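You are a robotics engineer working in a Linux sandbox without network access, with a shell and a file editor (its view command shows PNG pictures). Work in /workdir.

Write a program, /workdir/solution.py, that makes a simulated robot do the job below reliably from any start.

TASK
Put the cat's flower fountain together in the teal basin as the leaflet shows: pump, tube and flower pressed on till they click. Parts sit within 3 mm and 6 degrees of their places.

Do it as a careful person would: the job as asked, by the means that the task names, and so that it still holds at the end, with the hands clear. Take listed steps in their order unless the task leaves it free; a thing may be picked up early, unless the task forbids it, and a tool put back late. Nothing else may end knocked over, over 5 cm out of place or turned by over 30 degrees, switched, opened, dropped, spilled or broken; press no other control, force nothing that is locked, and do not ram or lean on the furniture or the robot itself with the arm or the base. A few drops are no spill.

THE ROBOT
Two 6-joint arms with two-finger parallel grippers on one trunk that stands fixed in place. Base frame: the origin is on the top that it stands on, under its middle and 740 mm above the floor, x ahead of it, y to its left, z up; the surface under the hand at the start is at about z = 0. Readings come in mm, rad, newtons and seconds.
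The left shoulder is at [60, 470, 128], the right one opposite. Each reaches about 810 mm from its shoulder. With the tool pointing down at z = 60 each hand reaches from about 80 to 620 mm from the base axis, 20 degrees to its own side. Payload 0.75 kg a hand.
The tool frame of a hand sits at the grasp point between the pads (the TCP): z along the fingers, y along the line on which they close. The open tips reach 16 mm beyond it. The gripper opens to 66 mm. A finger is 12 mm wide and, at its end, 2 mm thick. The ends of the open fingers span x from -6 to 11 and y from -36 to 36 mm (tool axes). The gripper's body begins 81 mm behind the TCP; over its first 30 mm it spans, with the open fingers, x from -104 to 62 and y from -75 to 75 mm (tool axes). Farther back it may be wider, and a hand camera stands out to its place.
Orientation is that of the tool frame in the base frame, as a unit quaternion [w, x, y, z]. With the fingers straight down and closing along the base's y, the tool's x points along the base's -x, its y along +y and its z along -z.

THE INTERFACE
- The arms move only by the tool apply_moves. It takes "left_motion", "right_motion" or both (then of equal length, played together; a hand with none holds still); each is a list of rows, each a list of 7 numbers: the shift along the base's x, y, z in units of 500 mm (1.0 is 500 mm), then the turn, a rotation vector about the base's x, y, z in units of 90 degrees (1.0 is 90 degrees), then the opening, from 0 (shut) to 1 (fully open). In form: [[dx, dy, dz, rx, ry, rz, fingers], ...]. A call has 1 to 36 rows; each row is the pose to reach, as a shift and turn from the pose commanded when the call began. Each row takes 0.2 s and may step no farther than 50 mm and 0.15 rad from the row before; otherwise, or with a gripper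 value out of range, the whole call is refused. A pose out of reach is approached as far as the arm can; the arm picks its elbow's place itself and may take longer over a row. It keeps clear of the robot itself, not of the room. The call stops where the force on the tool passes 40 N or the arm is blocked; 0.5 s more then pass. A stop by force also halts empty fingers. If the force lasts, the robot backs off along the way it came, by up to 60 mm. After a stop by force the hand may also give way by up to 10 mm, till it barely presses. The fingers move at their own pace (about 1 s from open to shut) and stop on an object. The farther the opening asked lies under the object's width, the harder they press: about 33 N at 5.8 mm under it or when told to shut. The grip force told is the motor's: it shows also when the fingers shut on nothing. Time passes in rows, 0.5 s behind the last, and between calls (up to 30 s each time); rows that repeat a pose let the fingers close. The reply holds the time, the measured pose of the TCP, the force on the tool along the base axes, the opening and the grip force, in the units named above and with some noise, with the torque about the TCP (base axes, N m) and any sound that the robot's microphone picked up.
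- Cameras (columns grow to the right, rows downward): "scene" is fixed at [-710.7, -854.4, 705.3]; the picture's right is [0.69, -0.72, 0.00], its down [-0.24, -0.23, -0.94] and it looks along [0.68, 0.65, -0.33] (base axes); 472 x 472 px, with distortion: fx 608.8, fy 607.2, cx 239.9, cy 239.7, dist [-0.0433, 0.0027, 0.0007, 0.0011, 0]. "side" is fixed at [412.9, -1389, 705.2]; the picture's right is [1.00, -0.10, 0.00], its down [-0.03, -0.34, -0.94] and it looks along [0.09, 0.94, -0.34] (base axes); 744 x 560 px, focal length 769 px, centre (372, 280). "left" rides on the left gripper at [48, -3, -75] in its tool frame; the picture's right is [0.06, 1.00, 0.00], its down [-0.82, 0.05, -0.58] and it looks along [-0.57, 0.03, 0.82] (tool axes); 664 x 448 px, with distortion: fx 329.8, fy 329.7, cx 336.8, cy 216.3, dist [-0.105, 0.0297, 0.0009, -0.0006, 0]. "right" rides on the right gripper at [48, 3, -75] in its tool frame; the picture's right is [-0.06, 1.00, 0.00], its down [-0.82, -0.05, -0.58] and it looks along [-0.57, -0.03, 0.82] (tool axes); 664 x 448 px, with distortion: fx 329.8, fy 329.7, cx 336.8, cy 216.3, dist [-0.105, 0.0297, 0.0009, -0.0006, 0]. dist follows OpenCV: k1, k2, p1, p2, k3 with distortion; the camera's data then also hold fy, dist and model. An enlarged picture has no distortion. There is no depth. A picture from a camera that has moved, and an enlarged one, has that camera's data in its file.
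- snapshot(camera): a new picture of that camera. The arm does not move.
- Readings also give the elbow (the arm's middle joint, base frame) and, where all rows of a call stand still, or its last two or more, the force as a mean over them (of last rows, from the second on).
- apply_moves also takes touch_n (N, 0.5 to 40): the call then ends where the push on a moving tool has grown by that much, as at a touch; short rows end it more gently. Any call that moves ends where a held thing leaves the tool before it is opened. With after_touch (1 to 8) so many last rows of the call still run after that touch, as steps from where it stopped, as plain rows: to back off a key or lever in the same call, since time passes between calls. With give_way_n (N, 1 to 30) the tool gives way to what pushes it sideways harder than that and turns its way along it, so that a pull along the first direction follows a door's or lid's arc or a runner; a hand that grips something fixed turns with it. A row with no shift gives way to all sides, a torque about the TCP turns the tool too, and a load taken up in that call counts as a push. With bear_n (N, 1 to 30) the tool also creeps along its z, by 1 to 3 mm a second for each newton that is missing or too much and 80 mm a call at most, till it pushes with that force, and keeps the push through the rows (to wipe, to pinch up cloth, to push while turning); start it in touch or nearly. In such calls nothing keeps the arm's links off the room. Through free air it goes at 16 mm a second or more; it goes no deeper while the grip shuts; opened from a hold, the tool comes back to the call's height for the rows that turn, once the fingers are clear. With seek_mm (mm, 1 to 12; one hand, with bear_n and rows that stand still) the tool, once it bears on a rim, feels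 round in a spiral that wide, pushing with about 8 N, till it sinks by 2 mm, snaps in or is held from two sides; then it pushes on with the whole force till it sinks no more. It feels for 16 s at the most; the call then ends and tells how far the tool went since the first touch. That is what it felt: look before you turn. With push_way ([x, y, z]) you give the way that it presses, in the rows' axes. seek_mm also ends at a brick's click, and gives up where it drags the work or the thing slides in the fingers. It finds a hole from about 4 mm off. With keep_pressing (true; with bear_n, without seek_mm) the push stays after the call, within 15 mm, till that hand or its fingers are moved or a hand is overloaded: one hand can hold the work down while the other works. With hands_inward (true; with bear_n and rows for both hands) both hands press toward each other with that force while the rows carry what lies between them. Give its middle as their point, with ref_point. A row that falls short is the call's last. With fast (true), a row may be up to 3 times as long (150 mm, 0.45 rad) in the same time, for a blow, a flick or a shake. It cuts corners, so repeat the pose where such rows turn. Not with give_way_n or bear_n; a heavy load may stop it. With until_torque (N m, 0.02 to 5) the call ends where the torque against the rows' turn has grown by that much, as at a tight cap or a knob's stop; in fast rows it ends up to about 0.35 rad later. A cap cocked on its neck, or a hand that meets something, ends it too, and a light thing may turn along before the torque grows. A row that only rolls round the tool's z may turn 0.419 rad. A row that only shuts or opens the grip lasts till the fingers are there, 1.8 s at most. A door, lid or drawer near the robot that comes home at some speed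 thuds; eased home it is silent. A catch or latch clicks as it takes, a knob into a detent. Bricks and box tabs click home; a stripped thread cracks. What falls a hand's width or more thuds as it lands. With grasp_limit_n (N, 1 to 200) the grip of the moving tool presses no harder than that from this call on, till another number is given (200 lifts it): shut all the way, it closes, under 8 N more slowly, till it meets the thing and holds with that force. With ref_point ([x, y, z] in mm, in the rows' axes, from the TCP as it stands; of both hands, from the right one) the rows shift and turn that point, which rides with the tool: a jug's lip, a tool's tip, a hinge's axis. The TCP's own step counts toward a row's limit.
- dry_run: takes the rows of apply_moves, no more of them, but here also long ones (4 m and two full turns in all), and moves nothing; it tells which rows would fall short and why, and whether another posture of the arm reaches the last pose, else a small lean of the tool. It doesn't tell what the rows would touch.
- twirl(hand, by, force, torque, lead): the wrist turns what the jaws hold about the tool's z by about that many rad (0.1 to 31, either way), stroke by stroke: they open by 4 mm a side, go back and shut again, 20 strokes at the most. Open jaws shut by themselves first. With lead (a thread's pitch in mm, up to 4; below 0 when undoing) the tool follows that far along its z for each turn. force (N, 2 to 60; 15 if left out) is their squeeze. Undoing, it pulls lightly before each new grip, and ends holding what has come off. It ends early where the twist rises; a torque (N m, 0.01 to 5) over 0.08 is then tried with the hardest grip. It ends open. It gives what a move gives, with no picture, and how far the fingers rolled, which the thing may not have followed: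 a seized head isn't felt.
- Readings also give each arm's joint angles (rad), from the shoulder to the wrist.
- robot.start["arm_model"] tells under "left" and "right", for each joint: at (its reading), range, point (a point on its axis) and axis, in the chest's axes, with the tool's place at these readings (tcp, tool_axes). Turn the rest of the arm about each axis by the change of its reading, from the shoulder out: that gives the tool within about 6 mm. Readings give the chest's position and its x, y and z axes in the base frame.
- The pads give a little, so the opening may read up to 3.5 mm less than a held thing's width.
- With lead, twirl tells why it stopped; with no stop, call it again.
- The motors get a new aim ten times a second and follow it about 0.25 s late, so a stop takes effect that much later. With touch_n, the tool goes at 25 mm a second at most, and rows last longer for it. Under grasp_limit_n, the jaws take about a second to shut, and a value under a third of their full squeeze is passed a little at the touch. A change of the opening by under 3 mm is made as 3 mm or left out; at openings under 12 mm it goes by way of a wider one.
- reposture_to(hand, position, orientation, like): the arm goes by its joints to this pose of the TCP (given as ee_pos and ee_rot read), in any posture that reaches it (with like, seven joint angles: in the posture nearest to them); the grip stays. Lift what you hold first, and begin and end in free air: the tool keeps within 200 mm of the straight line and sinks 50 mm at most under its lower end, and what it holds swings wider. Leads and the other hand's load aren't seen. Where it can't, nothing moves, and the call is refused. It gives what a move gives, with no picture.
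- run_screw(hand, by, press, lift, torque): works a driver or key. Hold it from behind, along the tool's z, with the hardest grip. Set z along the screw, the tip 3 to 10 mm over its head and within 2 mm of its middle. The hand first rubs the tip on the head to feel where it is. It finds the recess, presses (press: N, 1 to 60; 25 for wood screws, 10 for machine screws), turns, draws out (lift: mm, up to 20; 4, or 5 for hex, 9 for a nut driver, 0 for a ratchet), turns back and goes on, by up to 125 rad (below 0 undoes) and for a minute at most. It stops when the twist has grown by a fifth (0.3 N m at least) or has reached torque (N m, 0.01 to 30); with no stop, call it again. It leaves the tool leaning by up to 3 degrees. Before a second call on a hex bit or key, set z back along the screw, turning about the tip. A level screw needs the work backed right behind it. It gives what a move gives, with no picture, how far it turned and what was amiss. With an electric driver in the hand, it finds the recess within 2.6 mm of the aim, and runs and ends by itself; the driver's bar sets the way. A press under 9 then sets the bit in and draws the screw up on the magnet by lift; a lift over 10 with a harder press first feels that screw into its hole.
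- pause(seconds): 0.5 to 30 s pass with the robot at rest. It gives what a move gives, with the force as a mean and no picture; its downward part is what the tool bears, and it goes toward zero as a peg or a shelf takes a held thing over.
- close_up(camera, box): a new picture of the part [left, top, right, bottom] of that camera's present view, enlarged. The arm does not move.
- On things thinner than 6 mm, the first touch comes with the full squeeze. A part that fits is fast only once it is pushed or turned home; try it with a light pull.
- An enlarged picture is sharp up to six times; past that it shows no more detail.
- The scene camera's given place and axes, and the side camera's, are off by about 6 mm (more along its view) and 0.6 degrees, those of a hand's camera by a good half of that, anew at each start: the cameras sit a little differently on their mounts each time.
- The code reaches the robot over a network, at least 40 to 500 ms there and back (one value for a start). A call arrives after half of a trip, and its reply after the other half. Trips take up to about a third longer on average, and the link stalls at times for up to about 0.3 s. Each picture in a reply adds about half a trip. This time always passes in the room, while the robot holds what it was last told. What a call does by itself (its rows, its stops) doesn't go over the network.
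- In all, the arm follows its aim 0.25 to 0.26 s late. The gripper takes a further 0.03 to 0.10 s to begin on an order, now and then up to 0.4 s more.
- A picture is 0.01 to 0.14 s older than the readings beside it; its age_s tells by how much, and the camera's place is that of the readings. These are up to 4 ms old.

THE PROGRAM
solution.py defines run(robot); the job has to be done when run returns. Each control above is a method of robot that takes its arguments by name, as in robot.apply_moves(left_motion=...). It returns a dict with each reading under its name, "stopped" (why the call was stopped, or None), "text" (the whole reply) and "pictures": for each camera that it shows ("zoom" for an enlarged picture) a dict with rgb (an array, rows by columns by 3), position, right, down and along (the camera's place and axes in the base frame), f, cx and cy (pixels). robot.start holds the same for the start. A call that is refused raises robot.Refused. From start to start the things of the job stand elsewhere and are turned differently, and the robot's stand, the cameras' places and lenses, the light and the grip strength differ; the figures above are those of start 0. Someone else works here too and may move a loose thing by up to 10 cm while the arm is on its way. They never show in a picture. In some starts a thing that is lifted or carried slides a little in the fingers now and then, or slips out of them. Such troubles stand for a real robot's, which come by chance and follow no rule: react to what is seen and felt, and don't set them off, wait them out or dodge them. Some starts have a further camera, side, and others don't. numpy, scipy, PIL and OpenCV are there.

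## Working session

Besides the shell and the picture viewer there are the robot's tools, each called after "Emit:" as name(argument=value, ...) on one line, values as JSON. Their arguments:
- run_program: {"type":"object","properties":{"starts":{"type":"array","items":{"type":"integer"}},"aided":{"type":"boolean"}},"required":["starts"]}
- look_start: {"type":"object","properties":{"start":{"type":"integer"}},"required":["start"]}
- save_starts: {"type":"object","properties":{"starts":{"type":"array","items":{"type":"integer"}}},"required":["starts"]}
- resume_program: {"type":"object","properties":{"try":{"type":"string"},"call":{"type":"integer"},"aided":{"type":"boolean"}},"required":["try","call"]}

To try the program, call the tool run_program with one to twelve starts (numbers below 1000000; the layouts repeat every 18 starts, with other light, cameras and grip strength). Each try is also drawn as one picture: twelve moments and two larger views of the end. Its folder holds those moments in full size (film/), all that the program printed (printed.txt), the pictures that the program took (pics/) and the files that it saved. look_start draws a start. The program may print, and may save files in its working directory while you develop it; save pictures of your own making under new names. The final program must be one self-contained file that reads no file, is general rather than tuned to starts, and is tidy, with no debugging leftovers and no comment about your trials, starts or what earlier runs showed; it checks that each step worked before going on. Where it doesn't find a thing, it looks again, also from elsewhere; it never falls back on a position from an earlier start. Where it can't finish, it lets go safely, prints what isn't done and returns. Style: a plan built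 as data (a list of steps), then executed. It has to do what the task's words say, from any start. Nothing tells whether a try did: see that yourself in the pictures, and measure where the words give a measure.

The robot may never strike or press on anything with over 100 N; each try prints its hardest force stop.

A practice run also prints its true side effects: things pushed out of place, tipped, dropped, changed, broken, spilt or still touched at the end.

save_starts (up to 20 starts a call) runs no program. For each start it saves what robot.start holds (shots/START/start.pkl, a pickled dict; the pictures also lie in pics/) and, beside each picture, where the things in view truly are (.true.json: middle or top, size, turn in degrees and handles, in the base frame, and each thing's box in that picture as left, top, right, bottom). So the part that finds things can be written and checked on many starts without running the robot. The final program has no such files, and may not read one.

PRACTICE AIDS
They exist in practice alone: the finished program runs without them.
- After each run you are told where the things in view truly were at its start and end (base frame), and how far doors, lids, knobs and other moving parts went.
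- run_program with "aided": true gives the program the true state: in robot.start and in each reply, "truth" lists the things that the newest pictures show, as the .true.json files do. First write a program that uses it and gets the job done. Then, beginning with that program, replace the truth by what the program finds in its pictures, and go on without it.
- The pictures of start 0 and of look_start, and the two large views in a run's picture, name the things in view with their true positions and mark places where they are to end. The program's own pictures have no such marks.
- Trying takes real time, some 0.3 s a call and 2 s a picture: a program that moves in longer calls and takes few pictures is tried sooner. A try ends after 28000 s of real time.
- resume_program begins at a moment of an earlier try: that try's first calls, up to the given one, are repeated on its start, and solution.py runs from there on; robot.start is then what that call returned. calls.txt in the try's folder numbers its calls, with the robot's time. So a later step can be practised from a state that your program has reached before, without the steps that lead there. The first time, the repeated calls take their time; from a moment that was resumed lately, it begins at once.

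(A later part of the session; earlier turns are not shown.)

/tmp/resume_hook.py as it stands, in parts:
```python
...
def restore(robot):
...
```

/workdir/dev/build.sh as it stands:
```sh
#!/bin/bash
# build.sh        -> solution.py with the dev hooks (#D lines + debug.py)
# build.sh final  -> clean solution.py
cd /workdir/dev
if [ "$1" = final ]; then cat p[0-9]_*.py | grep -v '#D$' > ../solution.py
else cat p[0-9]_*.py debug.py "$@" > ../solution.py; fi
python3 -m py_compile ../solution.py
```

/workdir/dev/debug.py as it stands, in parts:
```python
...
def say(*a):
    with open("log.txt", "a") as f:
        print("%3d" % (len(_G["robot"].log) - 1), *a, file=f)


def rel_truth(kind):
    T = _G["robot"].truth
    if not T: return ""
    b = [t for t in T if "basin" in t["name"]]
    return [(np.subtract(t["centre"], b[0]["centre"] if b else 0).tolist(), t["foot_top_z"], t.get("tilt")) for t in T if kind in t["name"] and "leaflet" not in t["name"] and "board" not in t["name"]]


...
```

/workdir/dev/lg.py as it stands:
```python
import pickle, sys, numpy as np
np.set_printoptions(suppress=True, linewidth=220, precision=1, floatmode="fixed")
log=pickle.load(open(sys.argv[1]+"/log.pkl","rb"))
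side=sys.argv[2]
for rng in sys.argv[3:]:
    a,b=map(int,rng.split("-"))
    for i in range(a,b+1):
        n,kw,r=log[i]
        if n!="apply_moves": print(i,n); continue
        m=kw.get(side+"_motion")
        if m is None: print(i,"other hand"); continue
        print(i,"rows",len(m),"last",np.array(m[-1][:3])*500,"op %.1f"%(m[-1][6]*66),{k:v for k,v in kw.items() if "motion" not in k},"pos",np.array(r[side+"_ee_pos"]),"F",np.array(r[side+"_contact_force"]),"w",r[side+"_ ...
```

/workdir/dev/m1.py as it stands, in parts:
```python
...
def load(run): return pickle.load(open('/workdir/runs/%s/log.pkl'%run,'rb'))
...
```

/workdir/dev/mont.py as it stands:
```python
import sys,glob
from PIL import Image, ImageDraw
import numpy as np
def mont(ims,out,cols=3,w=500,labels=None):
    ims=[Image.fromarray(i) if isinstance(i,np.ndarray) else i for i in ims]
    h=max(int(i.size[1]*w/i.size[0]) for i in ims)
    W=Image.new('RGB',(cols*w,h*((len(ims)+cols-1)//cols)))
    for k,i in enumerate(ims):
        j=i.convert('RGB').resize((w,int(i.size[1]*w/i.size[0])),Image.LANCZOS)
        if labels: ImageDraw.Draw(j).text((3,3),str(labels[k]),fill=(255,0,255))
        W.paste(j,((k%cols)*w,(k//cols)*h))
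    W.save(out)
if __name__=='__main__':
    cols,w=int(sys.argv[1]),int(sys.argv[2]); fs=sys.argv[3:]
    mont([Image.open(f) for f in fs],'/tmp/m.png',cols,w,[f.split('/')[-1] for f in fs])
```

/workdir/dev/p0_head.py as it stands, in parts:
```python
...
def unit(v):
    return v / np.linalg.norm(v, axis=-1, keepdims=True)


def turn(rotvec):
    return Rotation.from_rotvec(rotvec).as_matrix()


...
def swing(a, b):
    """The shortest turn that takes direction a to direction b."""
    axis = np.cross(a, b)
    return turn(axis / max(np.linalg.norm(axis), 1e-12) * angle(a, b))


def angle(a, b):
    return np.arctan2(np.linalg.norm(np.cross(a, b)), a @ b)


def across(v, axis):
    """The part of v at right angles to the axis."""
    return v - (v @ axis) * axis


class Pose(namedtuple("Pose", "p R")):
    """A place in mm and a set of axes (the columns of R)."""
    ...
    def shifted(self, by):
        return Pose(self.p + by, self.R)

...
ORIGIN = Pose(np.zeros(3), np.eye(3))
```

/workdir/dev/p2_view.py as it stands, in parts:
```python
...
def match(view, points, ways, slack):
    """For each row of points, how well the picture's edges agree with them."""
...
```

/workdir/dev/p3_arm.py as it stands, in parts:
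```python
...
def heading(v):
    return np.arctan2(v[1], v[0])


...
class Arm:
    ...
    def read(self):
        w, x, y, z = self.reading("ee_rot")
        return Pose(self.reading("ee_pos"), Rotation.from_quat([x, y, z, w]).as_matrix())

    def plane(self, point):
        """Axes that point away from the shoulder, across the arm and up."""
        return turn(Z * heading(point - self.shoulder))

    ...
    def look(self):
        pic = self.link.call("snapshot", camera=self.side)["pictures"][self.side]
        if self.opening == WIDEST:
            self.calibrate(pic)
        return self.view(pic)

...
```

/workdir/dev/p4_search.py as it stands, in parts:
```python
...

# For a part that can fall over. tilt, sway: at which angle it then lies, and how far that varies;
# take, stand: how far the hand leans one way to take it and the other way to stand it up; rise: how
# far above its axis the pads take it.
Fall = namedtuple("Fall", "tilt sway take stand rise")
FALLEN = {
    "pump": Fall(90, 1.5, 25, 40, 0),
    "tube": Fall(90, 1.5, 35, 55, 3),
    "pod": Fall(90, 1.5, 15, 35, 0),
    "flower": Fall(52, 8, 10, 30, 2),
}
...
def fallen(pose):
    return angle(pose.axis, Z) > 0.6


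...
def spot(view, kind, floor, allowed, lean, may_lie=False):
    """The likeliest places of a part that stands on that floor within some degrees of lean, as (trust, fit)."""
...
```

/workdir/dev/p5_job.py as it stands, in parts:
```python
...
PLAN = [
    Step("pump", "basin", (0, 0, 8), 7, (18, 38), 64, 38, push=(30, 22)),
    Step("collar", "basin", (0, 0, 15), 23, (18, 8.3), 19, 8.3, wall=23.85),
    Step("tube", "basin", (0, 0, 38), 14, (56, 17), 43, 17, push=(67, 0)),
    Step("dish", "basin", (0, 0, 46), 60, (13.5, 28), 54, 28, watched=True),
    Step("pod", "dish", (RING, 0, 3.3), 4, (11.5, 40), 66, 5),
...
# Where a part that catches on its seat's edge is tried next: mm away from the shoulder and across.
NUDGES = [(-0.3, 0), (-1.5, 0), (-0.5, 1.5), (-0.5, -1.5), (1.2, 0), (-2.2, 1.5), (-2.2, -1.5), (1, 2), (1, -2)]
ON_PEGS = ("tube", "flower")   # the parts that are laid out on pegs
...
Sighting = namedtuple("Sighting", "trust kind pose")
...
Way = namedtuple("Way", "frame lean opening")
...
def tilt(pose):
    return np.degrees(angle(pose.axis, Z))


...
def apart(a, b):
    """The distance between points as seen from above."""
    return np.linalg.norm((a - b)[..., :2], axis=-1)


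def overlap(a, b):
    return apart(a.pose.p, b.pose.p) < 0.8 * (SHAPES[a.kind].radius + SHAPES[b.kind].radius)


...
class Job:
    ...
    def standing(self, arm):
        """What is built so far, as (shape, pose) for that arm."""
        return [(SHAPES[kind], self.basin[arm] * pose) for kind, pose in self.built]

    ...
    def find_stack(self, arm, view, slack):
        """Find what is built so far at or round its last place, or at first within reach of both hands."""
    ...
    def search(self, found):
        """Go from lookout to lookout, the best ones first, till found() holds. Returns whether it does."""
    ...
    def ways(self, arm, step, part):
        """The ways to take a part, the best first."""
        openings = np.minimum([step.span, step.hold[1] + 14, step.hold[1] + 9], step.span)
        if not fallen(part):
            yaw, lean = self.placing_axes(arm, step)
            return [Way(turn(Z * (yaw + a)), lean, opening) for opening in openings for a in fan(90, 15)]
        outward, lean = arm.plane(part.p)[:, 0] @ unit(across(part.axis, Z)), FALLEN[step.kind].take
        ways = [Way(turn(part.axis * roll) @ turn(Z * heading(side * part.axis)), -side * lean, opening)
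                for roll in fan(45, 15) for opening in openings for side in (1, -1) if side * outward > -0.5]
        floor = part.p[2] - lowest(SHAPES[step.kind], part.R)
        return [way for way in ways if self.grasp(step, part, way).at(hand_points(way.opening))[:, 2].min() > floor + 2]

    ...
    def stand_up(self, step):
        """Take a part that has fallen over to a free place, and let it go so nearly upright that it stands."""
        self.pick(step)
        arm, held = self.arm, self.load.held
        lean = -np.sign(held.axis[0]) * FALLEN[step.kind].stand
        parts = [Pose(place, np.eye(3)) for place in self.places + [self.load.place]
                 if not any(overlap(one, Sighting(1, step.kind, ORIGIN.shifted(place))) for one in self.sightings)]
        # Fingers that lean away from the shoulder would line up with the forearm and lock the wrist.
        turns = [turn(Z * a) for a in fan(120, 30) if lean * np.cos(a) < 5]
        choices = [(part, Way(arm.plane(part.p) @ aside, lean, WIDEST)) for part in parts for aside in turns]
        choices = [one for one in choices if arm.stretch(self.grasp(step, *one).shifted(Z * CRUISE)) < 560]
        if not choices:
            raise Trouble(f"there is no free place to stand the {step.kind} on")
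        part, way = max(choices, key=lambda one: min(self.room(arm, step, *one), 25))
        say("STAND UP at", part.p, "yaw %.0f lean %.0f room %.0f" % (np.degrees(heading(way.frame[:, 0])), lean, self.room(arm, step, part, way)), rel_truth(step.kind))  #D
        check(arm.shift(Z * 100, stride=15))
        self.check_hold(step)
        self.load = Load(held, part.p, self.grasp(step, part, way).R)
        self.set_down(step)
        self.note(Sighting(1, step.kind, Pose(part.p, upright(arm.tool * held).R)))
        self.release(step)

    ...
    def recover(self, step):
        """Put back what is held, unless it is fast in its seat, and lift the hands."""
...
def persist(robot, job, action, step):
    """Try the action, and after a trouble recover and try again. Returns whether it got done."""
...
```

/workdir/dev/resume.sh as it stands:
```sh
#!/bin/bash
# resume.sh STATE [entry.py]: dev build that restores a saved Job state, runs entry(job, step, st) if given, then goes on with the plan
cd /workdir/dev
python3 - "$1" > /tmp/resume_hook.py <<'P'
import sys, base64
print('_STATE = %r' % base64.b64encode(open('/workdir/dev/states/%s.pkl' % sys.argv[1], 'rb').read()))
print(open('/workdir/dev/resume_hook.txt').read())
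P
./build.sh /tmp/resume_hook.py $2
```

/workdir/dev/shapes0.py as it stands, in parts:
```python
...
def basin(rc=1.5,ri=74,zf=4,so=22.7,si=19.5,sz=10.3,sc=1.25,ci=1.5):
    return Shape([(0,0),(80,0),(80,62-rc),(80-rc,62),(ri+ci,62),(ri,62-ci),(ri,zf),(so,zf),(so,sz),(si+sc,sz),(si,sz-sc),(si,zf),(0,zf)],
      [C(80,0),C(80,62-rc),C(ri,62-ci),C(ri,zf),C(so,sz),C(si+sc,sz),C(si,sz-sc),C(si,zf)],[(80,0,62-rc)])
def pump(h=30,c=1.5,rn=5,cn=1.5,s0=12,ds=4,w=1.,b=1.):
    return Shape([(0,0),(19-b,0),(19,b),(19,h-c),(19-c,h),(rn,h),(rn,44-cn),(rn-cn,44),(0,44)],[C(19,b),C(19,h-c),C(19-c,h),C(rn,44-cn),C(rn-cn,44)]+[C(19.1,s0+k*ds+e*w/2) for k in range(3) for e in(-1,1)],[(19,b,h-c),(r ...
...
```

```bash
cd /workdir; n=$(grep -n "pick collar" runs/046_start169/log.txt | head -1 | cut -d: -f1); sed -n "$n,+32p" runs/046_start169/log.txt | cut -c1-190; grep -h gripped runs/046_*/log.txt | head -20
```

```text
 72 pick collar choice 0 yaw -65 of -65 roll 0 lean 12 open 19 room 22
 76   [38] see collar score 0.81 seen 640 moved [-0.3 -4.1 -2.0] turned [-0.1 -0.0  0.0] 
 79   [39] see collar score 0.79 seen 592 moved [-0.1  0.8  0.2] turned [-0.1  0.1  0.0] 
 79 above [-0.2 -0.2 26.4]
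 81   [40] see collar score 0.80 seen 439 moved [0.1 0.5 0.3] turned [-0.7  0.0  0.0] 
 81 down [ 0.4 -1.9 -0.6]
 82 gripped 3.2 32.9
 86   [41] part score 0.33 seen 529 moved [-7.9 21.4 -2.1] turned [ 2.0 -0.5 -0.0] near 0.19 wide 0.33
 86 TROUBLE collar the part is not seen where it should be [([1.0, 3.0, 62.0], [89.0, 112.0], 0)]
 91 over place [-0.1  0.7 29.4] tilt [ 0.1 -0.1 -0.3] F [0.6 0.4 2.2] w 3.1
 92 STOPPED stopped in row 11 (left hand): the force on the tool changed by as much as was asked; the commanded pose now lies on the row's line, as far along as the tool got
 92 set down [-0.4  0.7 -0.5] tilt [-0.1 -0.1  0.1] F [-0.1 -1.4  1.7] w 3.1
 93 [([32.0, 143.0, -20.0], [8.0, 30.0], 0)]
100   [42] stack score 0.68 seen 2938 moved [2.4 0.3 1.7] turned [-0.1 -0.3  0.0] 
105   [43] stack score 0.70 seen 3274 moved [13.1  2.7  0.8] turned [ 0.2 -0.2  0.0] 
110   [44] stack score 0.66 seen 2727 moved [-1.3 -4.4  0.6] turned [-0.2  0.0  0.0] 
111   [45] spot collar score 0.87 seen 628 moved [ 0.2 -0.4 -0.6] turned [-1.6 -0.5 -0.1] trust 0.74 at [301.0 162.0   9.0]
112 pick collar choice 0 yaw -65 of -65 roll 0 lean 12 open 19 room 21
115   [46] see collar score 0.80 seen 677 moved [-0.2 -1.2 -3.4] turned [ 2.1  3.9 -0.0] 
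119   [47] see collar score 0.80 seen 579 moved [0.4 1.1 0.4] turned [-0.1  0.3  0.0] 
119 above [-0.1  0.3 24.5]
121   [48] see collar score 0.79 seen 440 moved [ 0.2  0.3 -0.3] turned [-0.4  0.1  0.0] 
121 down [-0.6 -2.1  0.7]
122 gripped 3.1 33.1
126   [49] part score 0.35 seen 479 moved [-9.9 25.8  0.7] turned [-0.4 -2.6 -0.0] near 0.21 wide 0.35
126 TROUBLE collar the part is not seen where it should be [([0.0, 3.0, 63.0], [90.0, 114.0], 1)]
130 over place [-0.7  0.1 29.9] tilt [ 0.1 -0.4  0.3] F [-0.2  0.6  1.4] w 3.1
131 STOPPED stopped in row 11 (left hand): the force on the tool changed by as much as was asked; the commanded pose now lies on the row's line, as far along as the tool got
131 set down [-0.5 -0.1 -1.3] tilt [ 0.1 -0.5  0.5] F [ 0.3 -0.7  1.2] w 3.1
132 [([32.0, 143.0, -20.0], [8.0, 30.0], 0)]
139   [50] stack score 0.70 seen 2870 moved [ 1.2  4.0 -0.8] turned [ 0.1 -0.1  0.0] 
144   [51] stack score 0.72 seen 3084 moved [ 1.2 -1.4  0.2] turned [-0.1 -0.0  0.0] 
149   [52] stack score 0.66 seen 2731 moved [-0.9 -4.2  1.1] turned [-0.1  0.1  0.0] 
 45 gripped 36.8 30.4
 74 gripped 3.2 30.1
116 gripped 3.5 30.1
159 gripped 3.2 30.1
201 gripped 3.2 29.7
244 gripped 3.2 30.0
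286 gripped 3.5 30.1
331 gripped 3.2 29.3
376 gripped 3.2 30.1
418 gripped 3.2 29.8
460 gripped 3.2 30.0
 49 gripped 36.4 33.1
 80 gripped 3.2 32.8
121 gripped 3.2 33.0
166 gripped 3.2 32.7
207 gripped 3.2 32.9
248 gripped 3.2 33.0
289 gripped 3.2 33.2
331 gripped 3.2 33.5
374 gripped 3.2 32.7
```

```bash
cd /workdir; python3 dev/mont.py 2 700 runs/046_start169/d040_*.jpg runs/046_start169/d041_*.jpg runs/046_start169/d039_*.jpg runs/046_start169/d049_*.jpg
```

```text
(no output)
```

View /tmp/m.png

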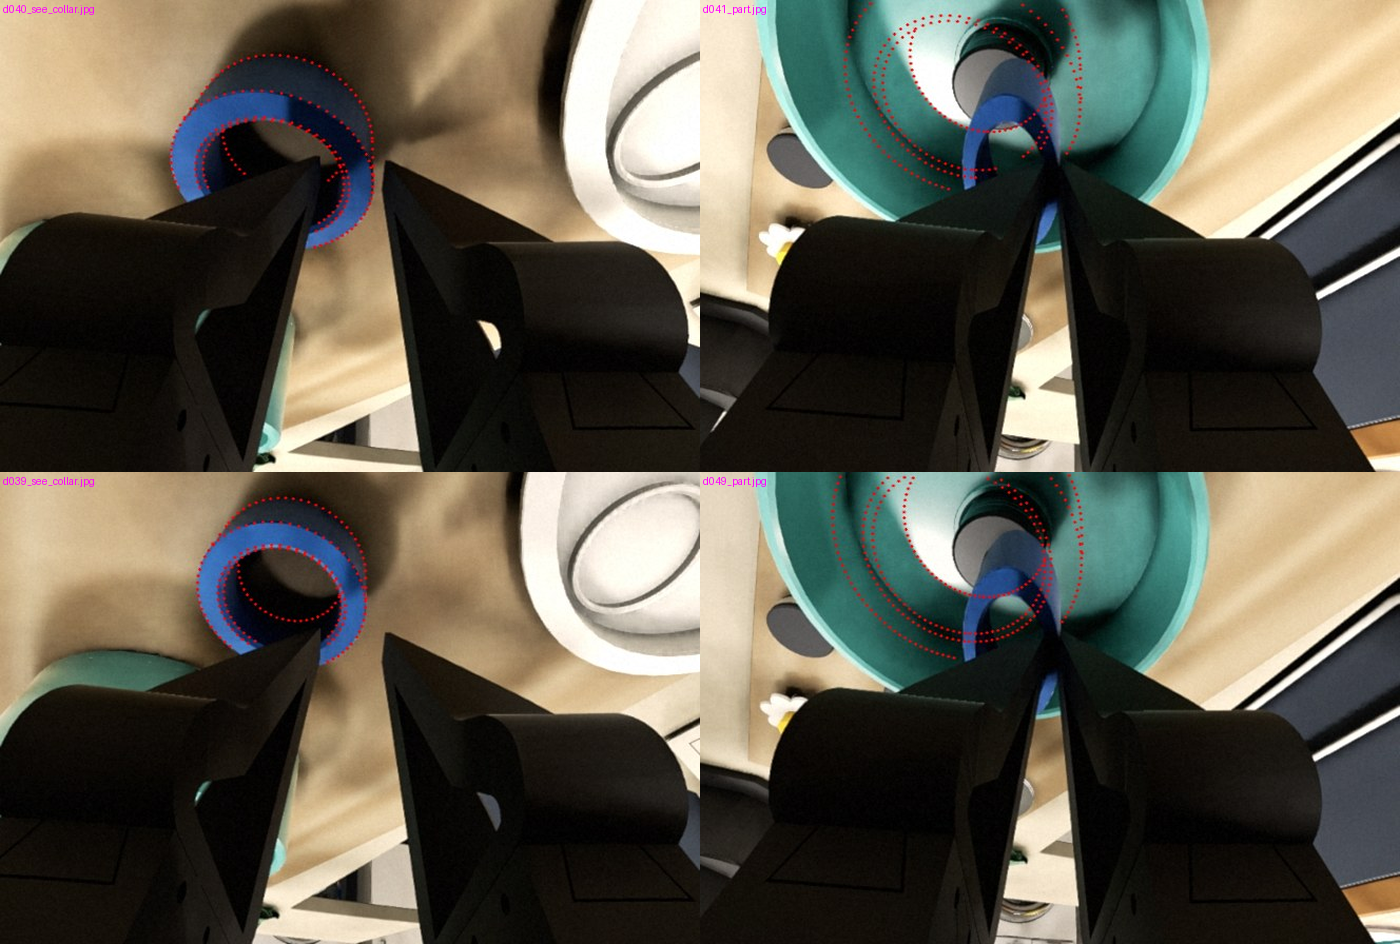

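```bash
cd /workdir; for r in 036 037 039 044; do echo == $r; grep -h -A9 "pick collar" runs/${r}_*/log.txt | grep gripped | awk '{printf "%s/%s  ", $3,$4}'; echo; done
```

```text
== 036
52.8/1.0  53.2/0.3  52.8/0.8  53.2/1.1  53.5/1.5  53.5/1.5  53.5/1.9  53.5/1.4  53.5/1.3  52.9/0.6  53.0/1.0  53.3/1.1  52.4/1.8  51.7/0.7  53.2/1.0  52.8/1.0  53.6/7.7  53.0/0.9  52.8/0.4  
== 037
50.2/1.6  50.2/0.7  50.2/1.1  56.8/24.0  49.9/0.9  50.2/0.9  
== 039
51.1/1.7  51.4/8.2  51.2/1.7  49.3/1.4  51.3/1.0  51.1/0.9  50.9/1.0  
== 044
52.2/0.9  51.6/0.8  52.0/0.8  51.9/1.4  51.9/0.5  51.8/0.4  52.2/0.9  54.0/11.9  52.1/0.4  51.1/1.2  53.0/1.7  52.0/0.5  51.7/0.0  51.1/1.4  
```

```bash
cd /workdir/dev; cp p5_job.py old_p5_wall.txt; for f in p1_shapes p3_arm p4_search p5_job; do cp old_${f}_045.txt $f.py; done; cat resume_hook.txt; python3 lg.py 044_start169 left 96-135 2>/dev/null | cut -c1-170 | head -5; n=$(grep -n "lower 14" ../runs/044_start169/log.txt | head -1 | cut -d: -f1); sed -n "$((n-3)),+42p" ../runs/044_start169/log.txt | cut -c1-170
```

```text
import base64


def entry(job, step, st):
    pass


def restore(robot):
    st = pickle.loads(base64.b64decode(_STATE))
    job, link = Job.__new__(Job), Link(robot)
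    link.start = st["start"]
    link.readings = {**st["readings"], **robot.start}
    say("RESUME drift", [link.readings[s + "_ee_pos"] - np.array(st["readings"][s + "_ee_pos"]) for s in ("left", "right")], [link.readings[s + "_width"] for s in ("left", "right")], robot.start.get("stopped"))
    link.clicked = st["clicked"]
    job.link, job.arms, job.basin = link, [], {}
    for side, a in zip(("left", "right"), st["arms"]):
        arm = Arm.__new__(Arm)
        arm.link, arm.side, arm.model = link, side, link.start["arm_model"][side]
        arm.shoulder = np.add(arm.model["point"][1], link.start["chest position"])
        arm.skew, arm.opening, arm.mount_score = a["skew"], a["opening"], a["mount_score"]
        arm.tint = np.array([-0.04, -0.12]) if a["tint"] is None else a["tint"]
        arm.aim, arm.mount, arm.listed_mount = Pose(*a["aim"]), Pose(*a["mount"]), Pose(*a["listed_mount"])
        job.arms.append(arm)
        job.basin[arm] = Pose(*a["basin"])
    job.arm, job.built, job.loose = job.arms[st["arm"]], [(k, Pose(*p)) for k, p in st["built"]], st["loose"]
    job.sightings = [Sighting(t, k, Pose(*p)) for t, k, p in st["sightings"]]
    job.load = st["load"] and Load(Pose(*st["load"][0]), *st["load"][1:])
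    job.lost, job.places = set(), st.get("homes") or []
    return job, st


def assemble(robot):
    job, st = restore(robot)
    steps = PLAN[len(PLAN) - len(job.loose):]
    if entry(job, steps[0], st) == "stop":
        return
    job.recover(steps[0])
    for step in PLAN[len(PLAN) - len(job.loose):]:
        if not persist(robot, job, job.do, step):
            break
    persist(robot, job, job.withdraw, step)
    print("Not done: " + ", ".join(job.loose) if job.loose else "The fountain is put together.")
 90   [44] part score 0.84 seen 709 moved [-0.1 -0.1  0.0] turned [ 0.0 -0.0  0.0] near 0.84 wide 0.84
 90   [45] stack score 0.79 seen 1447 moved [0.1 0.1 0.1] turned [-0.0 -0.0  0.0] 
 90 over [0.0 0.2 4.2] tilt 0.1 
 91 lower 14 [ 1.7  0.1 16.0] tilt [-0.0 -0.3  0.1] F [0.1 1.4 3.7] w 52.8
 92 lower -2 [2.6 0.0 4.3] tilt [-0.1 -0.7  0.2] F [0.3 0.2 8.4] w 54.0
 95   [46] stack score 0.58 seen 2185 moved [-0.3 -0.3  0.3] turned [ 0.1  0.1 -0.0] 
 96   [47] inspect score 0.44 seen 671 moved [ 0.1 -8.9  1.9] turned [ 6.7  2.1 -0.0] near 0.34 wide 0.44
 96 colour 0.73
 96 CONFIRM collar None 
 96 TROUBLE collar the collar is not in its place 
101   [48] stack score 0.65 seen 2871 moved [2.7 0.8 1.4] turned [-0.1 -0.4 -0.0] 
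102   [49] spot collar score 0.90 seen 976 moved [-0.5  0.6  0.7] turned [0.4 0.6 0.2] trust 0.90 at [272.0  23.0  36.0]
102 IN BASIN collar [ 0.2  0.0 14.3] tilt 20.9 
103 pick collar choice 0 yaw -65 of -65 roll 0 lean 12 open 66 room 13
106   [50] see collar score 0.81 seen 581 moved [-1.5 -0.8 -1.5] turned [ 0.2 -0.2 -0.1] 
107   [51] spot pod score 0.94 seen 526 moved [0.0 0.2 0.4] turned [-0.5 -0.0  0.0] trust 0.94 at [182.0 -89.0   6.0]
108   [52] spot pod score 0.95 seen 190 moved [-0.2  1.4  1.1] turned [-0.2 -0.4 -0.0] trust 0.76 at [ 257.0 -119.0    5.0]
112   [53] see collar score 0.79 seen 598 moved [ 0.2  0.4 -0.1] turned [0.3 0.6 0.2] 
112 above [-0.2 -1.5 25.1]
114   [54] see collar score 0.85 seen 558 moved [ 0.2  0.4 -0.1] turned [0.2 0.2 0.1] 
114 down [-1.1 -1.9  0.1]
115 gripped 54.0 11.9
116 STOPPED stopped in row 4 (left hand): the held thing left the tool; the commanded pose is now the measured one
116 TROUBLE collar stopped in row 4 (left hand): the held thing left the tool; the commanded pose is now the measured one 
122 over place [ 1.7  1.1 30.0] tilt [ 0.0 -0.5  0.3] F [1.0 0.5 0.9] w 51.8
123 set down [ 2.8 -2.0 -7.3] tilt [-0.0 -1.3  0.0] F [-1.2  1.0  8.5] w 53.5
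124 
131   [55] stack score 0.65 seen 2729 moved [-3.3  1.3 -0.5] turned [-0.1 -0.0 -0.0] 
136   [56] stack score 0.63 seen 3219 moved [9.7 2.4 1.6] turned [ 0.0 -0.0  0.0] 
137   [57] spot collar score 0.47 seen 326 moved [-0.1  0.7 -3.3] turned [ 6.7 -1.3  0.3] trust 0.47 at [263.0  29.0  10.0]
138   [58] spot collar score 0.42 seen 527 moved [ 0.3 -0.2  3.1] turned [ 4.8 -5.6  0.0] trust 0.42 at [267.0  21.0  25.0]
139   [59] spot collar score 0.44 seen 615 moved [ 0.7  0.1 -0.0] turned [-2.4 -1.4 -0.0] trust 0.44 at [261.0  14.0  34.0]
144   [60] stack score 0.61 seen 2718 moved [-1.4 -4.3  1.2] turned [-0.1  0.0  0.0] 
147   [61] stack score 0.64 seen 1941 moved [ 2.0 -0.1 -1.2] turned [0.1 0.5 0.0] 
150   [62] stack score 0.65 seen 2283 moved [ 1.7  0.4 -0.5] turned [-0.1 -0.4 -0.0] 
155   [63] stack score 0.56 seen 2576 moved [ -3.1 -10.9  -0.1] turned [ 0.6  0.1 -0.0] 
156   [64] spot pod score 0.91 seen 199 moved [-0.1  0.2 -1.7] turned [ 2.1 -0.1 -0.1] trust 0.61 at [ 250.0 -133.0    0.0]
159   [65] stack score 0.73 seen 1131 moved [-6.9  2.8  0.5] turned [-0.7  0.5 -0.0] 
160   [66] spot pod score 0.96 seen 528 moved [ 0.2 -0.3  0.2] turned [-0.9 -0.6 -0.0] trust 0.96 at [ 171.0 -102.0    6.0]
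161   [67] spot pod score 0.95 seen 512 moved [ 0.3  0.9 -2.3] turned [ 0.2 -0.6  0.0] trust 0.95 at [ 247.0 -127.0    7.0]
164   [68] stack score 0.63 seen 1748 moved [-4.2  6.7 -2.1] turned [ 0.1 -0.3  0.0] 
169   [69] stack score 0.66 seen 2923 moved [2.7 3.9 2.7] turned [ 0.4 -0.4  0.0] 
172   [70] stack score 0.64 seen 2414 moved [-4.6  3.3 -3.0] turned [0.0 0.5 0.0] 
```

```bash
cd /workdir/dev; sed -n 95,196p p2_view.py; cat state.py | head -70; cat r154.py | head -40
```

```text
SLOPE = (_taps * np.exp(-0.5 * (_taps / 0.7) ** 2)).astype(np.float32)
SLOPE /= SLOPE @ _taps.astype(np.float32)
FAINT = 3.0   # the edge strength that counts half

Fit = namedtuple("Fit", "pose score seen")


def refine(view, shape, pose, loose, prior=None, spread=1.5):
    """Fit a shape's edges to the picture.

    loose: how far the prior pose may be off, along and about its own axes (mm, degrees).
    """
    prior = prior or pose
    frame = np.kron(np.eye(2), prior.R.T) / np.r_[loose[:3], np.radians(loose[3:])][:, None]
    scale = view.scale(pose.p)
    for span in np.r_[np.geomspace(spread, 0.3, 5), 0.3]:
        own, pixels, normals = view.outline(shape, pose)
        if len(own) < 6:
            return Fit(pose, 0.0, 0.0)
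        width = max(span * scale, 0.9)
        offset, clear = view.nearest_edges(pixels, normals, width)
        arm = own @ pose.R.T
        grad = np.stack([((view.project(arm + pose.p + 0.01 * e) - pixels) * normals).sum(1) / 0.01
                         for e in np.eye(3)], axis=1)
        rows = np.c_[grad, np.cross(arm, grad)]
        noise = max(0.35, 0.1 * scale) * np.sqrt(max(len(own), 30) / 30)
        back = np.r_[prior.p - pose.p, rotvec(prior.R @ pose.R.T)]
        step = np.zeros(6)
        for _ in range(4):
            weight = clear / (noise * (1 + ((offset - rows @ step) / (0.8 * width)) ** 2)) ** 2
            info = rows.T @ (rows * weight[:, None]) + frame.T @ frame
            step = np.linalg.solve(info, rows.T @ (weight * offset) + frame.T @ frame @ back)
        pose = Pose(pose.p + step[:3], turn(step[3:]) @ pose.R)
    agree = clear * np.exp(-0.5 * (offset / max(0.9, 0.35 * scale)) ** 2)
    return Fit(pose, agree.mean(), len(own) * max(4 / scale, 0.5))


def edge_maps(view, slack):
    """For eight directions: how clear an edge lies within slack pixels of each pixel."""
    if slack not in view.maps:
        smooth = cv2.GaussianBlur(view.tone, (0, 0), 0.9)
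        gx, gy = (cv2.Sobel(smooth, -1, i, 1 - i, scale=1 / 8) for i in (1, 0))
        xx, xy, yy = (gx * gx).mean(2), (gx * gy).mean(2), (gy * gy).mean(2)
        disc = cv2.getStructuringElement(cv2.MORPH_ELLIPSE, (2 * slack + 1,) * 2)
        maps = []
        for a in np.arange(8) * np.pi / 4:
            power = np.maximum((xx - yy) * np.cos(a) + 2 * xy * np.sin(a) - 0.6 * (xx + yy), 0) * 2.5
            clear = (power / (power + (1.5 * FAINT) ** 2)).astype(np.float32)
            maps.append(cv2.GaussianBlur(cv2.dilate(clear, disc), (0, 0), 0.5 + 0.5 * slack))
        view.maps[slack] = np.stack(maps)
    return view.maps[slack]


def template(view, shape, pose):
    """Up to 150 edge points (own axes) with their directions in the picture, in eighths."""
    own, _, normals = view.outline(shape, pose, gap=4.0, anywhere=True)
    pick = np.unique(np.linspace(0, len(own) - 1, min(len(own), 150)).astype(int))
    return own[pick], np.rint(np.arctan2(normals[pick, 1], normals[pick, 0]) * 8 / np.pi).astype(int) % 8


def match(view, points, ways, slack):
    """For each row of points, how well the picture's edges agree with them."""
    pixels = view.project(points)
    index = np.clip(np.rint(pixels), 0, view.size - 1).astype(int)
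    shown = view.shows(pixels)
    agree = edge_maps(view, slack)[ways, index[..., 1], index[..., 0]]
    return (agree * shown).sum(-1) / (shown.sum(-1) + 0.15 * len(ways) + 1)


def locate(view, shape, guess, loose):
    """Search ever more finely about the guess, then fit from the best few poses found."""
    own, ways = template(view, shape, guess)
    if view.shows(view.project(guess.at(own))).sum() < 6:
        return Fit(guess, 0.0, 0.0)
    spread = np.r_[loose[:3], np.radians(loose[3:])]

    def points(trials):
        spins = turn(trials[:, 3:] * spread[3:])
        return guess.at(own @ spins.transpose(0, 2, 1) + trials[:, None, :3] * spread[:3])

    drift = (view.project(points(0.01 * np.eye(6))) - view.project(guess.at(own))).reshape(6, -1) / 0.01
    sway, modes = np.linalg.eigh(drift @ drift.T / len(own))
    coarse = 2.0
    while np.prod(np.sqrt(1 + 4 * sway / coarse ** 2)) > 1000:
        coarse *= 1.15
    dice = np.random.default_rng(0)
    best = np.zeros((1, 6))
    for grain in [None, *np.geomspace(coarse, 1.2, 4)]:
        steps = dice.normal(size=(1000 if grain else 2500, 6))
        if grain:
            steps = 0.7 * (steps / np.sqrt(1 + sway / grain ** 2)) @ modes.T
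        trials = np.vstack([best, best[np.arange(len(steps)) % len(best)] + steps])
        slack = int(np.clip(round(0.6 * (grain or coarse)), 1, 8))
        score = match(view, points(trials), ways, slack) - 0.004 * (trials ** 2).sum(1)
        best = []
        while len(best) < 12 and np.isfinite(score).any():
            best.append(trials[np.argmax(score)])
            score[((trials - best[-1]) @ modes) ** 2 @ sway < (grain or coarse) ** 2] = -np.inf
        best = np.array(best)
    fits = [refine(view, shape, guess * Pose(trial[:3], turn(trial[3:])), loose, guess,
                   max(0.6, 2.5 / view.scale(guess.p))) for trial in best[:3] * spread]
    return max(fits, key=lambda fit: fit.score - 0.004 * np.sum((guess.local(fit.pose.p) / loose[:3]) ** 2))
"""state.py RUN CALL: replay a try up to that call and save the Job's state (plain data) as dev/states/RUN_CALL.pkl."""
import sys, os, pickle, tempfile
import numpy as np
name, last = sys.argv[1], int(sys.argv[2])
run = '/workdir/runs/' + name
log = pickle.load(open(run + '/log.pkl', 'rb'))
class Refused(Exception): pass
class Here(BaseException): pass
def P(p): return None if p is None else (np.array(p.p), np.array(p.R))
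def capture(f=None):
    f = f or sys._getframe(); job = None; loc = {}
    while f:
        if f.f_code.co_name == 'insert': loc['goal'] = P(f.f_locals['goal'])
        if f.f_code.co_name == 'assemble': job = f.f_locals['job']
        f = f.f_back
    start = {k: v for k, v in job.link.start.items() if k not in ('pictures', 'truth', 'text')}
    arms = [dict(skew=a.skew, aim=P(a.aim), opening=a.opening, mount=P(a.mount), listed_mount=P(a.listed_mount), mount_score=a.mount_score, tint=getattr(a, 'tint', None), basin=P(job.basin[a])) for a in job.arms]
    st = dict(start=start, arms=arms, arm=job.arms.index(job.arm), built=[(k, P(p)) for k, p in job.built], loose=job.loose,
              sightings=[(s.trust, s.kind, P(s.pose)) for s in job.sightings], load=job.load and (P(job.load.held), job.load.foot, job.load.axes),
              clicked=job.link.clicked, homes=getattr(job, 'places', None), readings={k: v for k, v in job.link.readings.items() if k not in ('pictures', 'truth', 'text')}, **loc)
    os.makedirs('/workdir/dev/states', exist_ok=True)
    pickle.dump(st, open(f'/workdir/dev/states/{name}_{last}.pkl', 'wb'))
class Replay:
    Refused = Refused
    def __init__(s): s.start, s.i = log[0][2], 0
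    def __getattr__(s, name):
        def call(**kw):
            if s.i == last: capture(); raise Here
            s.i += 1
            assert log[s.i][0] == name, (s.i, name, log[s.i][0])
            return log[s.i][2]
        return call
G = {}
exec(compile(open(run + '/solution.py').read(), 'solution', 'exec'), G)
G['dbg'] = G['say'] = lambda *a: None; G['Logged'].save = lambda s: None
os.chdir(tempfile.mkdtemp())
try: G['run'](Replay())
except Here: print(name, last, 'saved')
except Exception as e:
    tb = e.__traceback__
    while tb.tb_frame.f_code.co_name != 'assemble': tb = tb.tb_next
    capture(tb.tb_frame); print(name, 'saved at crash')
import sys, json, glob, os
sys.argv=sys.argv[:1]
exec(open('/workdir/dev/m1.py').read().split('if __name__')[0])
from PIL import Image
D='/workdir/runs/040_start154/pics/'
def pic(name):
    p=json.load(open(D+name+'.json')); p['rgb']=np.array(Image.open(D+name+'.png').convert('RGB')); return p
L=load('041_start154'); st=L[0][2]
class R: start=st; Refused=Exception
job=Job(R)
names=sorted(os.path.basename(f)[:-4] for f in glob.glob(D+'*.png'))
names=[n for n in names if int(n[:3])>=383]
job.built=[("basin",ORIGIN)]+[(s.kind,Pose(np.array(s.seat,float),np.eye(3))) for s in PLAN if s.onto=="basin" and s.kind!="flower"]
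job.loose=["flower"]
b=[t for t in st['truth'] if 'basin' in t['name']][0]['centre']
print('basin',b)
for a in job.arms: job.basin[a]=Pose(np.array([b[0],b[1],8.0]),np.eye(3))
for i,n in enumerate(names):
    if 'zoom' in n: continue
    k=int(n[:3])
    if k>=453: job.lost={'flower'}
    arm=job.arms['right' in n]; p=pic(n)
    tool=camera_pose(p)*arm.listed_mount.inv()
    q=Rotation.from_matrix(tool.R).as_quat()
    job.link.readings[arm.side+'_ee_pos']=tool.p; job.link.readings[arm.side+'_ee_rot']=np.r_[q[3],q[:3]]
    zooms=[]
    for m in names[i+1:]:
        if 'zoom' not in m: break
        zooms.append(m)
    def zoom(view,*things,arm=arm):
        z=zooms.pop(0) if zooms else None
        print('    zoom',z,'at',things[0][1].p,'tilt %.0f'%tilt(things[0][1]))
        if not z: return view
        c=arm.view(pic(z)); c.blockers=view.blockers; return c
    arm.zoom=zoom
    view=arm.view(p); view.tint=arm.tint=colours(view)[1][:2]
    ok=job.find_stack(arm,view,10)
    print(n,'tool',tool.p.round(),'stack',ok,job.basin[arm].p,'skew',np.degrees(rotvec(arm.skew)),'tint',arm.tint)
    note=Job.note
    job.note=lambda new: (print('    note %.2f'%new.trust,new.pose.p,'tilt %.0f'%tilt(new.pose)),note(job,new))
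```

```bash
cd /workdir/dev; ./build.sh; cat > h1.py <<'P'
import sys, pickle, base64, time, os, tempfile
import numpy as np
G={}
src=''.join(open('/workdir/dev/'+f).read() for f in ['p0_head.py','p1_shapes.py','p2_view.py','p3_arm.py','p4_search.py','p5_job.py','debug.py','resume_hook.txt'])
exec(compile(src,'s','exec'),G); globals().update({k:v for k,v in G.items() if k!='__name__'})
G['say']=lambda *a:None; G['dbg']=lambda *a:None
log=pickle.load(open('/workdir/runs/044_start169/log.pkl','rb'))
for state,call in (('102',101),('131',131),('131',136)):
    G['_STATE']=base64.b64encode(open('/workdir/dev/states/044_start169_%s.pkl'%state,'rb').read())
    mv=[l for l in log[:call] if l[0]=='apply_moves'][-1][2]
    class R: start=mv
    job,st=restore(R)
    side=log[call][1]['camera']; arm=job.arms[side=='right']
    view=arm.view(log[call][2]['pictures'][side]); job.find_stack(arm,view,10); view.blockers=job.standing(arm)
    seat=job.basin[arm]*job.seat(PLAN[1])
    for dz,rad in ((0,12),(23,25),(16,25)):
      for lean in (5,10,15):
        t=time.time()
        f=spot(view,'collar',seat.p[2]+dz,lambda feet: apart(feet,seat.p)<rad,lean)
        print(call,side,dz,lean,[('%.2f'%s,fit.pose.p-seat.p,'%.0f'%tilt(fit.pose)) for s,fit in f],'%.1fs'%(time.time()-t))
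P
python3 h1.py
```

```text
101 left 0 5 [('0.71', array([ 0.8, -0.6, 13.6]), '20')] 0.3s
101 left 0 10 [('0.71', array([ 0.8, -0.4, 13.7]), '21')] 0.2s
101 left 0 15 [('0.72', array([ 0.7, -0.3, 13.8]), '21')] 0.2s
101 left 23 5 [('0.71', array([ 0.4,  0.1, 14.7]), '21')] 0.2s
101 left 23 10 [('0.71', array([ 0.3,  0.3, 14.9]), '21')] 0.2s
101 left 23 15 [('0.71', array([ 0.3,  0.3, 14.9]), '21')] 0.2s
101 left 16 5 [('0.71', array([ 0.5, -0.1, 14.4]), '21')] 0.2s
101 left 16 10 [('0.71', array([ 0.5,  0.1, 14.5]), '21')] 0.2s
101 left 16 15 [('0.71', array([ 0.5,  0.1, 14.6]), '21')] 0.2s
131 left 0 5 [('0.38', array([ 4.1, -2.2, -1.6]), '13')] 0.2s
131 left 0 10 [('0.34', array([ 3.3, -3.6, -2.4]), '13')] 0.1s
131 left 0 15 [('0.39', array([ 4.3, -8.7, -0.4]), '26')] 0.2s
131 left 23 5 [('0.42', array([ 0.8,  7.7, 17.5]), '11')] 0.1s
131 left 23 10 [('0.42', array([ 1.0,  8.5, 18.4]), '12')] 0.2s
131 left 23 15 [('0.22', array([-0.9,  3.3, 17.4]), '38')] 0.2s
131 left 16 5 [('0.42', array([ 1.2,  2.1, 10.6]), '10')] 0.2s
131 left 16 10 [('0.42', array([ 1.0,  2.4, 10.9]), '10')] 0.1s
131 left 16 15 [('0.42', array([ 3.1, -2.0,  6.4]), '22')] 0.1s
136 right 0 5 [('0.48', array([ 7.2,  4.8, -8.2]), '3')] 0.2s
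136 right 0 10 [('0.49', array([ 5.2, -8.8, 16.2]), '24')] 0.1s
136 right 0 15 [('0.49', array([ 4.9, -7.8, 16.2]), '25')] 0.2s
136 right 23 5 [('0.46', array([ 4.4, -9.6, 13.1]), '1')] 0.2s
136 right 23 10 [('0.50', array([ 4.9, -9.4, 17.3]), '24')] 0.2s
136 right 23 15 [('0.76', array([ 1.2, -3.3, 15.9]), '40')] 0.1s
136 right 16 5 [('0.47', array([ 5.3, -9.1, 13.5]), '8')] 0.1s
136 right 16 10 [('0.76', array([ 1.3, -3.2, 15.7]), '40')] 0.2s
136 right 16 15 [('0.76', array([ 1.3, -3.2, 15.7]), '40')] 0.1s
```

```bash
cd /workdir; python3 - <<'P'
import glob,re,numpy as np
rows={}
for f in sorted(glob.glob('runs/0[234]*/log.txt')):
    L=open(f).read().splitlines(); kind=None; over=None
    for i,l in enumerate(L):
        m=re.search(r'pick (\w+)',l)
        if m: kind=m.group(1)
        m=re.match(r'\s*\d+ over \[([^\]]*)\]',l)
        if m: over=np.array(m.group(1).split(),float)
        m=re.match(r'\s*\d+ lower (-?\d+) \[([^\]]*)\].* w ([\d.]+)',l)
        if m and over is not None:
            rows.setdefault(kind,[]).append((f[5:17],over,np.array(m.group(2).split(),float),float(m.group(3)))); over=None
for k,r in rows.items():
    o=np.array([x[1] for x in r]); a=np.array([x[2] for x in r])
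    print(k,len(r),'over',o.mean(0).round(2),o.std(0).round(2),'after',a.mean(0).round(2),a.std(0).round(2),'radial pct',np.percentile(a[:,0],[2,10,50,90,98]).round(1))
print(' '.join('%s:%.1f,%.1f,%.0f,%.1f'%(x[0][:3]+x[0][9:],*x[2],x[3]) for x in sorted(rows['collar'],key=lambda x:-x[2][0])[:14]))
P
```

```text
pump 67 over [-0.36 -0.09  5.1 ] [0.37 0.36 0.63] after [ 0.85 -0.23  1.31] [0.69 0.32 0.76] radial pct [-0.1  0.1  0.6  2.   2.7]
collar 65 over [-0.24  0.09  4.99] [0.32 0.3  0.73] after [ 0.27 -0.08 14.96] [0.68 0.31 1.1 ] radial pct [-0.7 -0.4  0.2  1.2  1.7]
tube 53 over [-0.28  0.04  5.19] [0.31 0.36 0.68] after [-0.07 -0.12  5.07] [0.5  0.38 0.61] radial pct [-1.1 -0.8  0.   0.5  0.7]
dish 53 over [-0.39  0.    4.82] [0.38 0.36 1.41] after [-0.21 -0.3  51.01] [0.42 0.44 0.68] radial pct [-1.  -0.7 -0.2  0.4  0.5]
pod 104 over [-0.36  0.04  5.17] [0.35 0.36 0.62] after [0.27 0.26 0.25] [0.52 0.42 0.69] radial pct [-0.8 -0.4  0.2  1.   1.3]
disc 52 over [-0.26 -0.06  4.91] [0.32 0.35 0.7 ] after [-0.28  0.13 32.26] [0.44 0.38 0.89] radial pct [-1.  -0.9 -0.4  0.3  0.8]
flower 48 over [-0.26 -0.09  5.11] [0.24 0.34 0.9 ] after [ 0.37 -0.05  2.56] [0.37 0.37 0.8 ] radial pct [-0.2 -0.   0.4  0.7  1.1]
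037146:2.3,-1.0,18,51.7 044169:1.7,0.1,16,52.8 036147:1.6,0.2,15,53.8 020119:1.5,0.4,15,52.3 021130:1.5,0.1,17,52.8 021138:1.4,0.6,16,52.0 039146:1.2,-0.3,18,52.4 044168:1.1,-0.5,16,52.9 029100:1.0,0.3,16,53.8 044173:1.0,0.4,14,52.0 039114:0.8,-0.4,17,51.3 041154:0.8,0.1,17,51.2 020125:0.7,-0.3,15,53.0 021135:0.7,-0.2,16,52.7
```

```bash
cd /workdir; grep -h -A1 "STOPPED.*left the tool" runs/0*/log.txt | grep -v "^--" | grep -v STOPPED | cut -c1-75 | sed 's/^ *[0-9]* *//' | sed 's/row [0-9]*//' | sort | uniq -c | sort -rn | head -20; grep -n "fallen(" dev/p*.py | cut -c1-170
```

```text
     13 TROUBLE collar stopped in  (left hand): the held thing left the to
      5 gripped 52.8 0.8
      5 TROUBLE disc stopped in  (right hand): the held thing left the too
      3 gripped 52.8 1.0
      3 TROUBLE pump stopped in  (left hand): the held thing left the tool
      3 TROUBLE dish stopped in  (left hand): the held thing left the tool
      2 gripped 53.8 1.0
      2 gripped 53.0 0.8
      2 gripped 52.9 0.8
      2 gripped 52.8 0.7
      2 gripped 52.8 0.4
      2 gripped 52.8 0.2
      2 gripped 52.0 1.2
      2 gripped 51.9 0.5
      2 TROUBLE flower stopped in  (right hand): the held thing left the t
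      1 lower -2 [-0.4 -0.0  8.5] tilt [-0.3 -0.1  0.4] F [-0.1  0.0  1.7] w 53
      1 gripped 53.9 0.6 
      1 gripped 53.6 7.7
      1 gripped 53.5 0.5 
      1 gripped 53.4 0.7
dev/p4_search.py:69:def fallen(pose):
dev/p4_search.py:75:    if not fallen(guess):
dev/p4_search.py:138:                fits.append(locate_part(view, kind, guess, loose) if fallen(guess) else
dev/p4_search.py:149:    colour = 1.5 * colour_share(view, kind, fit.pose) + (0 if fallen(fit.pose) else 0.25)
dev/p5_job.py:221:        if new.trust > max([0.65 if fallen(new.pose) else 0.6] + rivals):
dev/p5_job.py:305:        if not fallen(part):
dev/p5_job.py:318:        rise = FALLEN[step.kind].rise if fallen(part) else 0
dev/p5_job.py:339:            ends = [ORIGIN, Pose(Z * shape.height, DOWN)] if fallen(guess) else [ORIGIN]   # their chamfers differ
dev/p5_job.py:364:            best = next(filter(in_reach, [one for one in ways if room(one) > 1 or not fallen(part)]), None)
dev/p5_job.py:600:        if fallen(self.sighted(step.kind)[0].pose):
```

```bash
cd /workdir/dev; python3 - <<'P'
def rep(a,b,cnt=1):
    global s
    assert s.count(a)==cnt,(a,s.count(a))
    s=s.replace(a,b)
s=open('p4_search.py').read()
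rep('''# For a part that can fall over. tilt, sway: at which angle it then lies, and how far that varies;
# take, stand: how far the hand leans one way to take it and the other way to stand it up; rise: how
# far above its axis the pads take it.''','''# For a part that can fall over or, like the collar, hang askew on the pump. tilt, sway: at which angle
# it then lies, and how far that varies; take, stand: how far the hand leans one way to take it and
# the other way to stand it up; rise: how far above its axis the pads take it.''')
rep('"collar": Fall(90, 1.5, 15, 35, -3),','"collar": Fall(30, 8, 12, 0, 0),')
rep('''def fallen(pose):
    return angle(pose.axis, Z) > 0.6''','''def fallen(kind, pose):
    return kind in FALLEN and np.degrees(angle(pose.axis, Z)) > 0.45 * FALLEN[kind].tilt''')
rep('fallen(guess)','fallen(kind, guess)',2)
rep('fallen(fit.pose)','fallen(kind, fit.pose)')
open('p4_search.py','w').write(s)
s=open('p5_job.py').read()
rep('fallen(new.pose)','fallen(new.kind, new.pose)')
rep('fallen(part)','fallen(step.kind, part)',3)
rep('fallen(guess)','fallen(step.kind, guess)')
rep('fallen(self.sighted','fallen(step.kind, self.sighted')
rep('''        outward, lean = arm.plane(part.p)[:, 0] @ unit(across(part.axis, Z)), FALLEN[step.kind].take
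''','''        plane, lean = arm.plane(part.p), FALLEN[step.kind].take
        if step.kind == "collar":   # squeezed across its tilt, it would clamp the pump that it hangs on
            yaws = [heading(part.axis) + side * np.pi / 2 for side in (1, -1)]
            return [Way(swing(Z, Z + share * part.axis) @ turn(Z * yaw), lean, step.span)
                    for share in (1, 0) for yaw in yaws if np.cos(yaw - heading(plane[:, 0])) > -0.5]
        outward = plane[:, 0] @ unit(across(part.axis, Z))
''')
rep('''        parts = [Pose(place, np.eye(3)) for place in self.places + [self.load.place]
                 if not any(overlap(one, Sighting(1, step.kind, ORIGIN.shifted(place))) for one in self.sightings)]
''','''        taken = [*self.sightings, Sighting(1, "basin", self.basin[arm])]
        parts = [ORIGIN.shifted(place) for place in self.places + [self.load.place]]
        parts = [part for part in parts if not any(overlap(one, Sighting(1, step.kind, part)) for one in taken)]
''')
rep('NUDGES = [(-0.3, 0),','NUDGES = [(-0.5, 0),')
open('p5_job.py','w').write(s)
P
grep -n "fallen(" p*.py | awk -F: '{print $1":"$2}' | tr '\n' ' '; awk 'length>120 && !/#D$/ {print FILENAME": "FNR}' p*.py
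cat > e_two.py <<'P'


def assemble(robot):
    job, st = restore(robot)
    step = PLAN[1]
    job.recover(step)
    persist(robot, job, job.do, step)
    job.arm.look(); say("END", rel_truth("collar"))
P
./resume.sh 044_start169_102 e_two.py
```

```text
p4_search.py:69 p4_search.py:75 p4_search.py:138 p4_search.py:149 p5_job.py:221 p5_job.py:305 p5_job.py:323 p5_job.py:344 p5_job.py:369 p5_job.py:605 p5_job.py: 344
```

Emit:
resume_program(try="runs/044_start169", call=102, aided=true)

```text
start 169: the program ran to its end; ended at 258 s after 80 calls; force stops 0; side effects: none; picture: runs/047_start169/film.png
truly, at the start (base frame, mm): fountain basin middle [267.0, 14.0, 39.0], turned -99.0 degrees; foam collar middle [298.0, 156.0, 19.0], turned -99.0 degrees; filter dish middle [411.0, 266.0, 18.0], turned -99.0 degrees; charcoal pod middle [174.0, -94.0, 15.0], turned -99.0 degrees; charcoal pod middle [248.0, -127.0, 15.0], turned -99.0 degrees; drinking disc middle [321.0, -271.0, 21.0], turned -99.0 degrees; fountain pump middle [214.0, 147.0, 30.0], turned -99.0 degrees; riser tube middle [237.0, 217.0, 42.0], turned -99.0 degrees; flower spout middle [170.0, -185.0, 24.0], turned -99.0 degrees; flower fountain board middle [309.0, 7.0, 12.0], turned -99.0 degrees; flower fountain leaflet middle [648.0, 366.0, 133.0], turned -91.0 degrees
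truly, at the end (base frame, mm): fountain basin middle [266.0, 16.0, 39.0], turned -99.0 degrees; foam collar middle [266.0, 16.0, 34.0], turned -170.0 degrees; filter dish middle [411.0, 266.0, 18.0], turned -99.0 degrees; charcoal pod middle [174.0, -94.0, 15.0], turned -99.0 degrees; charcoal pod middle [248.0, -127.0, 15.0], turned -99.0 degrees; drinking disc middle [321.0, -271.0, 21.0], turned -99.0 degrees; fountain pump middle [266.0, 16.0, 38.0], turned -100.0 degrees; riser tube middle [237.0, 217.0, 42.0], turned -99.0 degrees; flower spout middle [170.0, -185.0, 24.0], turned -99.0 degrees; flower fountain board middle [309.0, 7.0, 12.0], turned -99.0 degrees; green t-shirt middle [361.0, -502.0, 32.0], its own corners (two of the hem, then the upper outer ends) [[365.0, -581.0, 1.0], [357.0, -509.0, 1.0], [459.0, -453.0, 1.0], [284.0, -557.0, 1.0]], the middle of its top edge [383.0, -418.0, 5.0], 20% lying open
At the collar: stopped in row 4 (left hand): the held thing left the tool; the commanded pose is now the measured one
```

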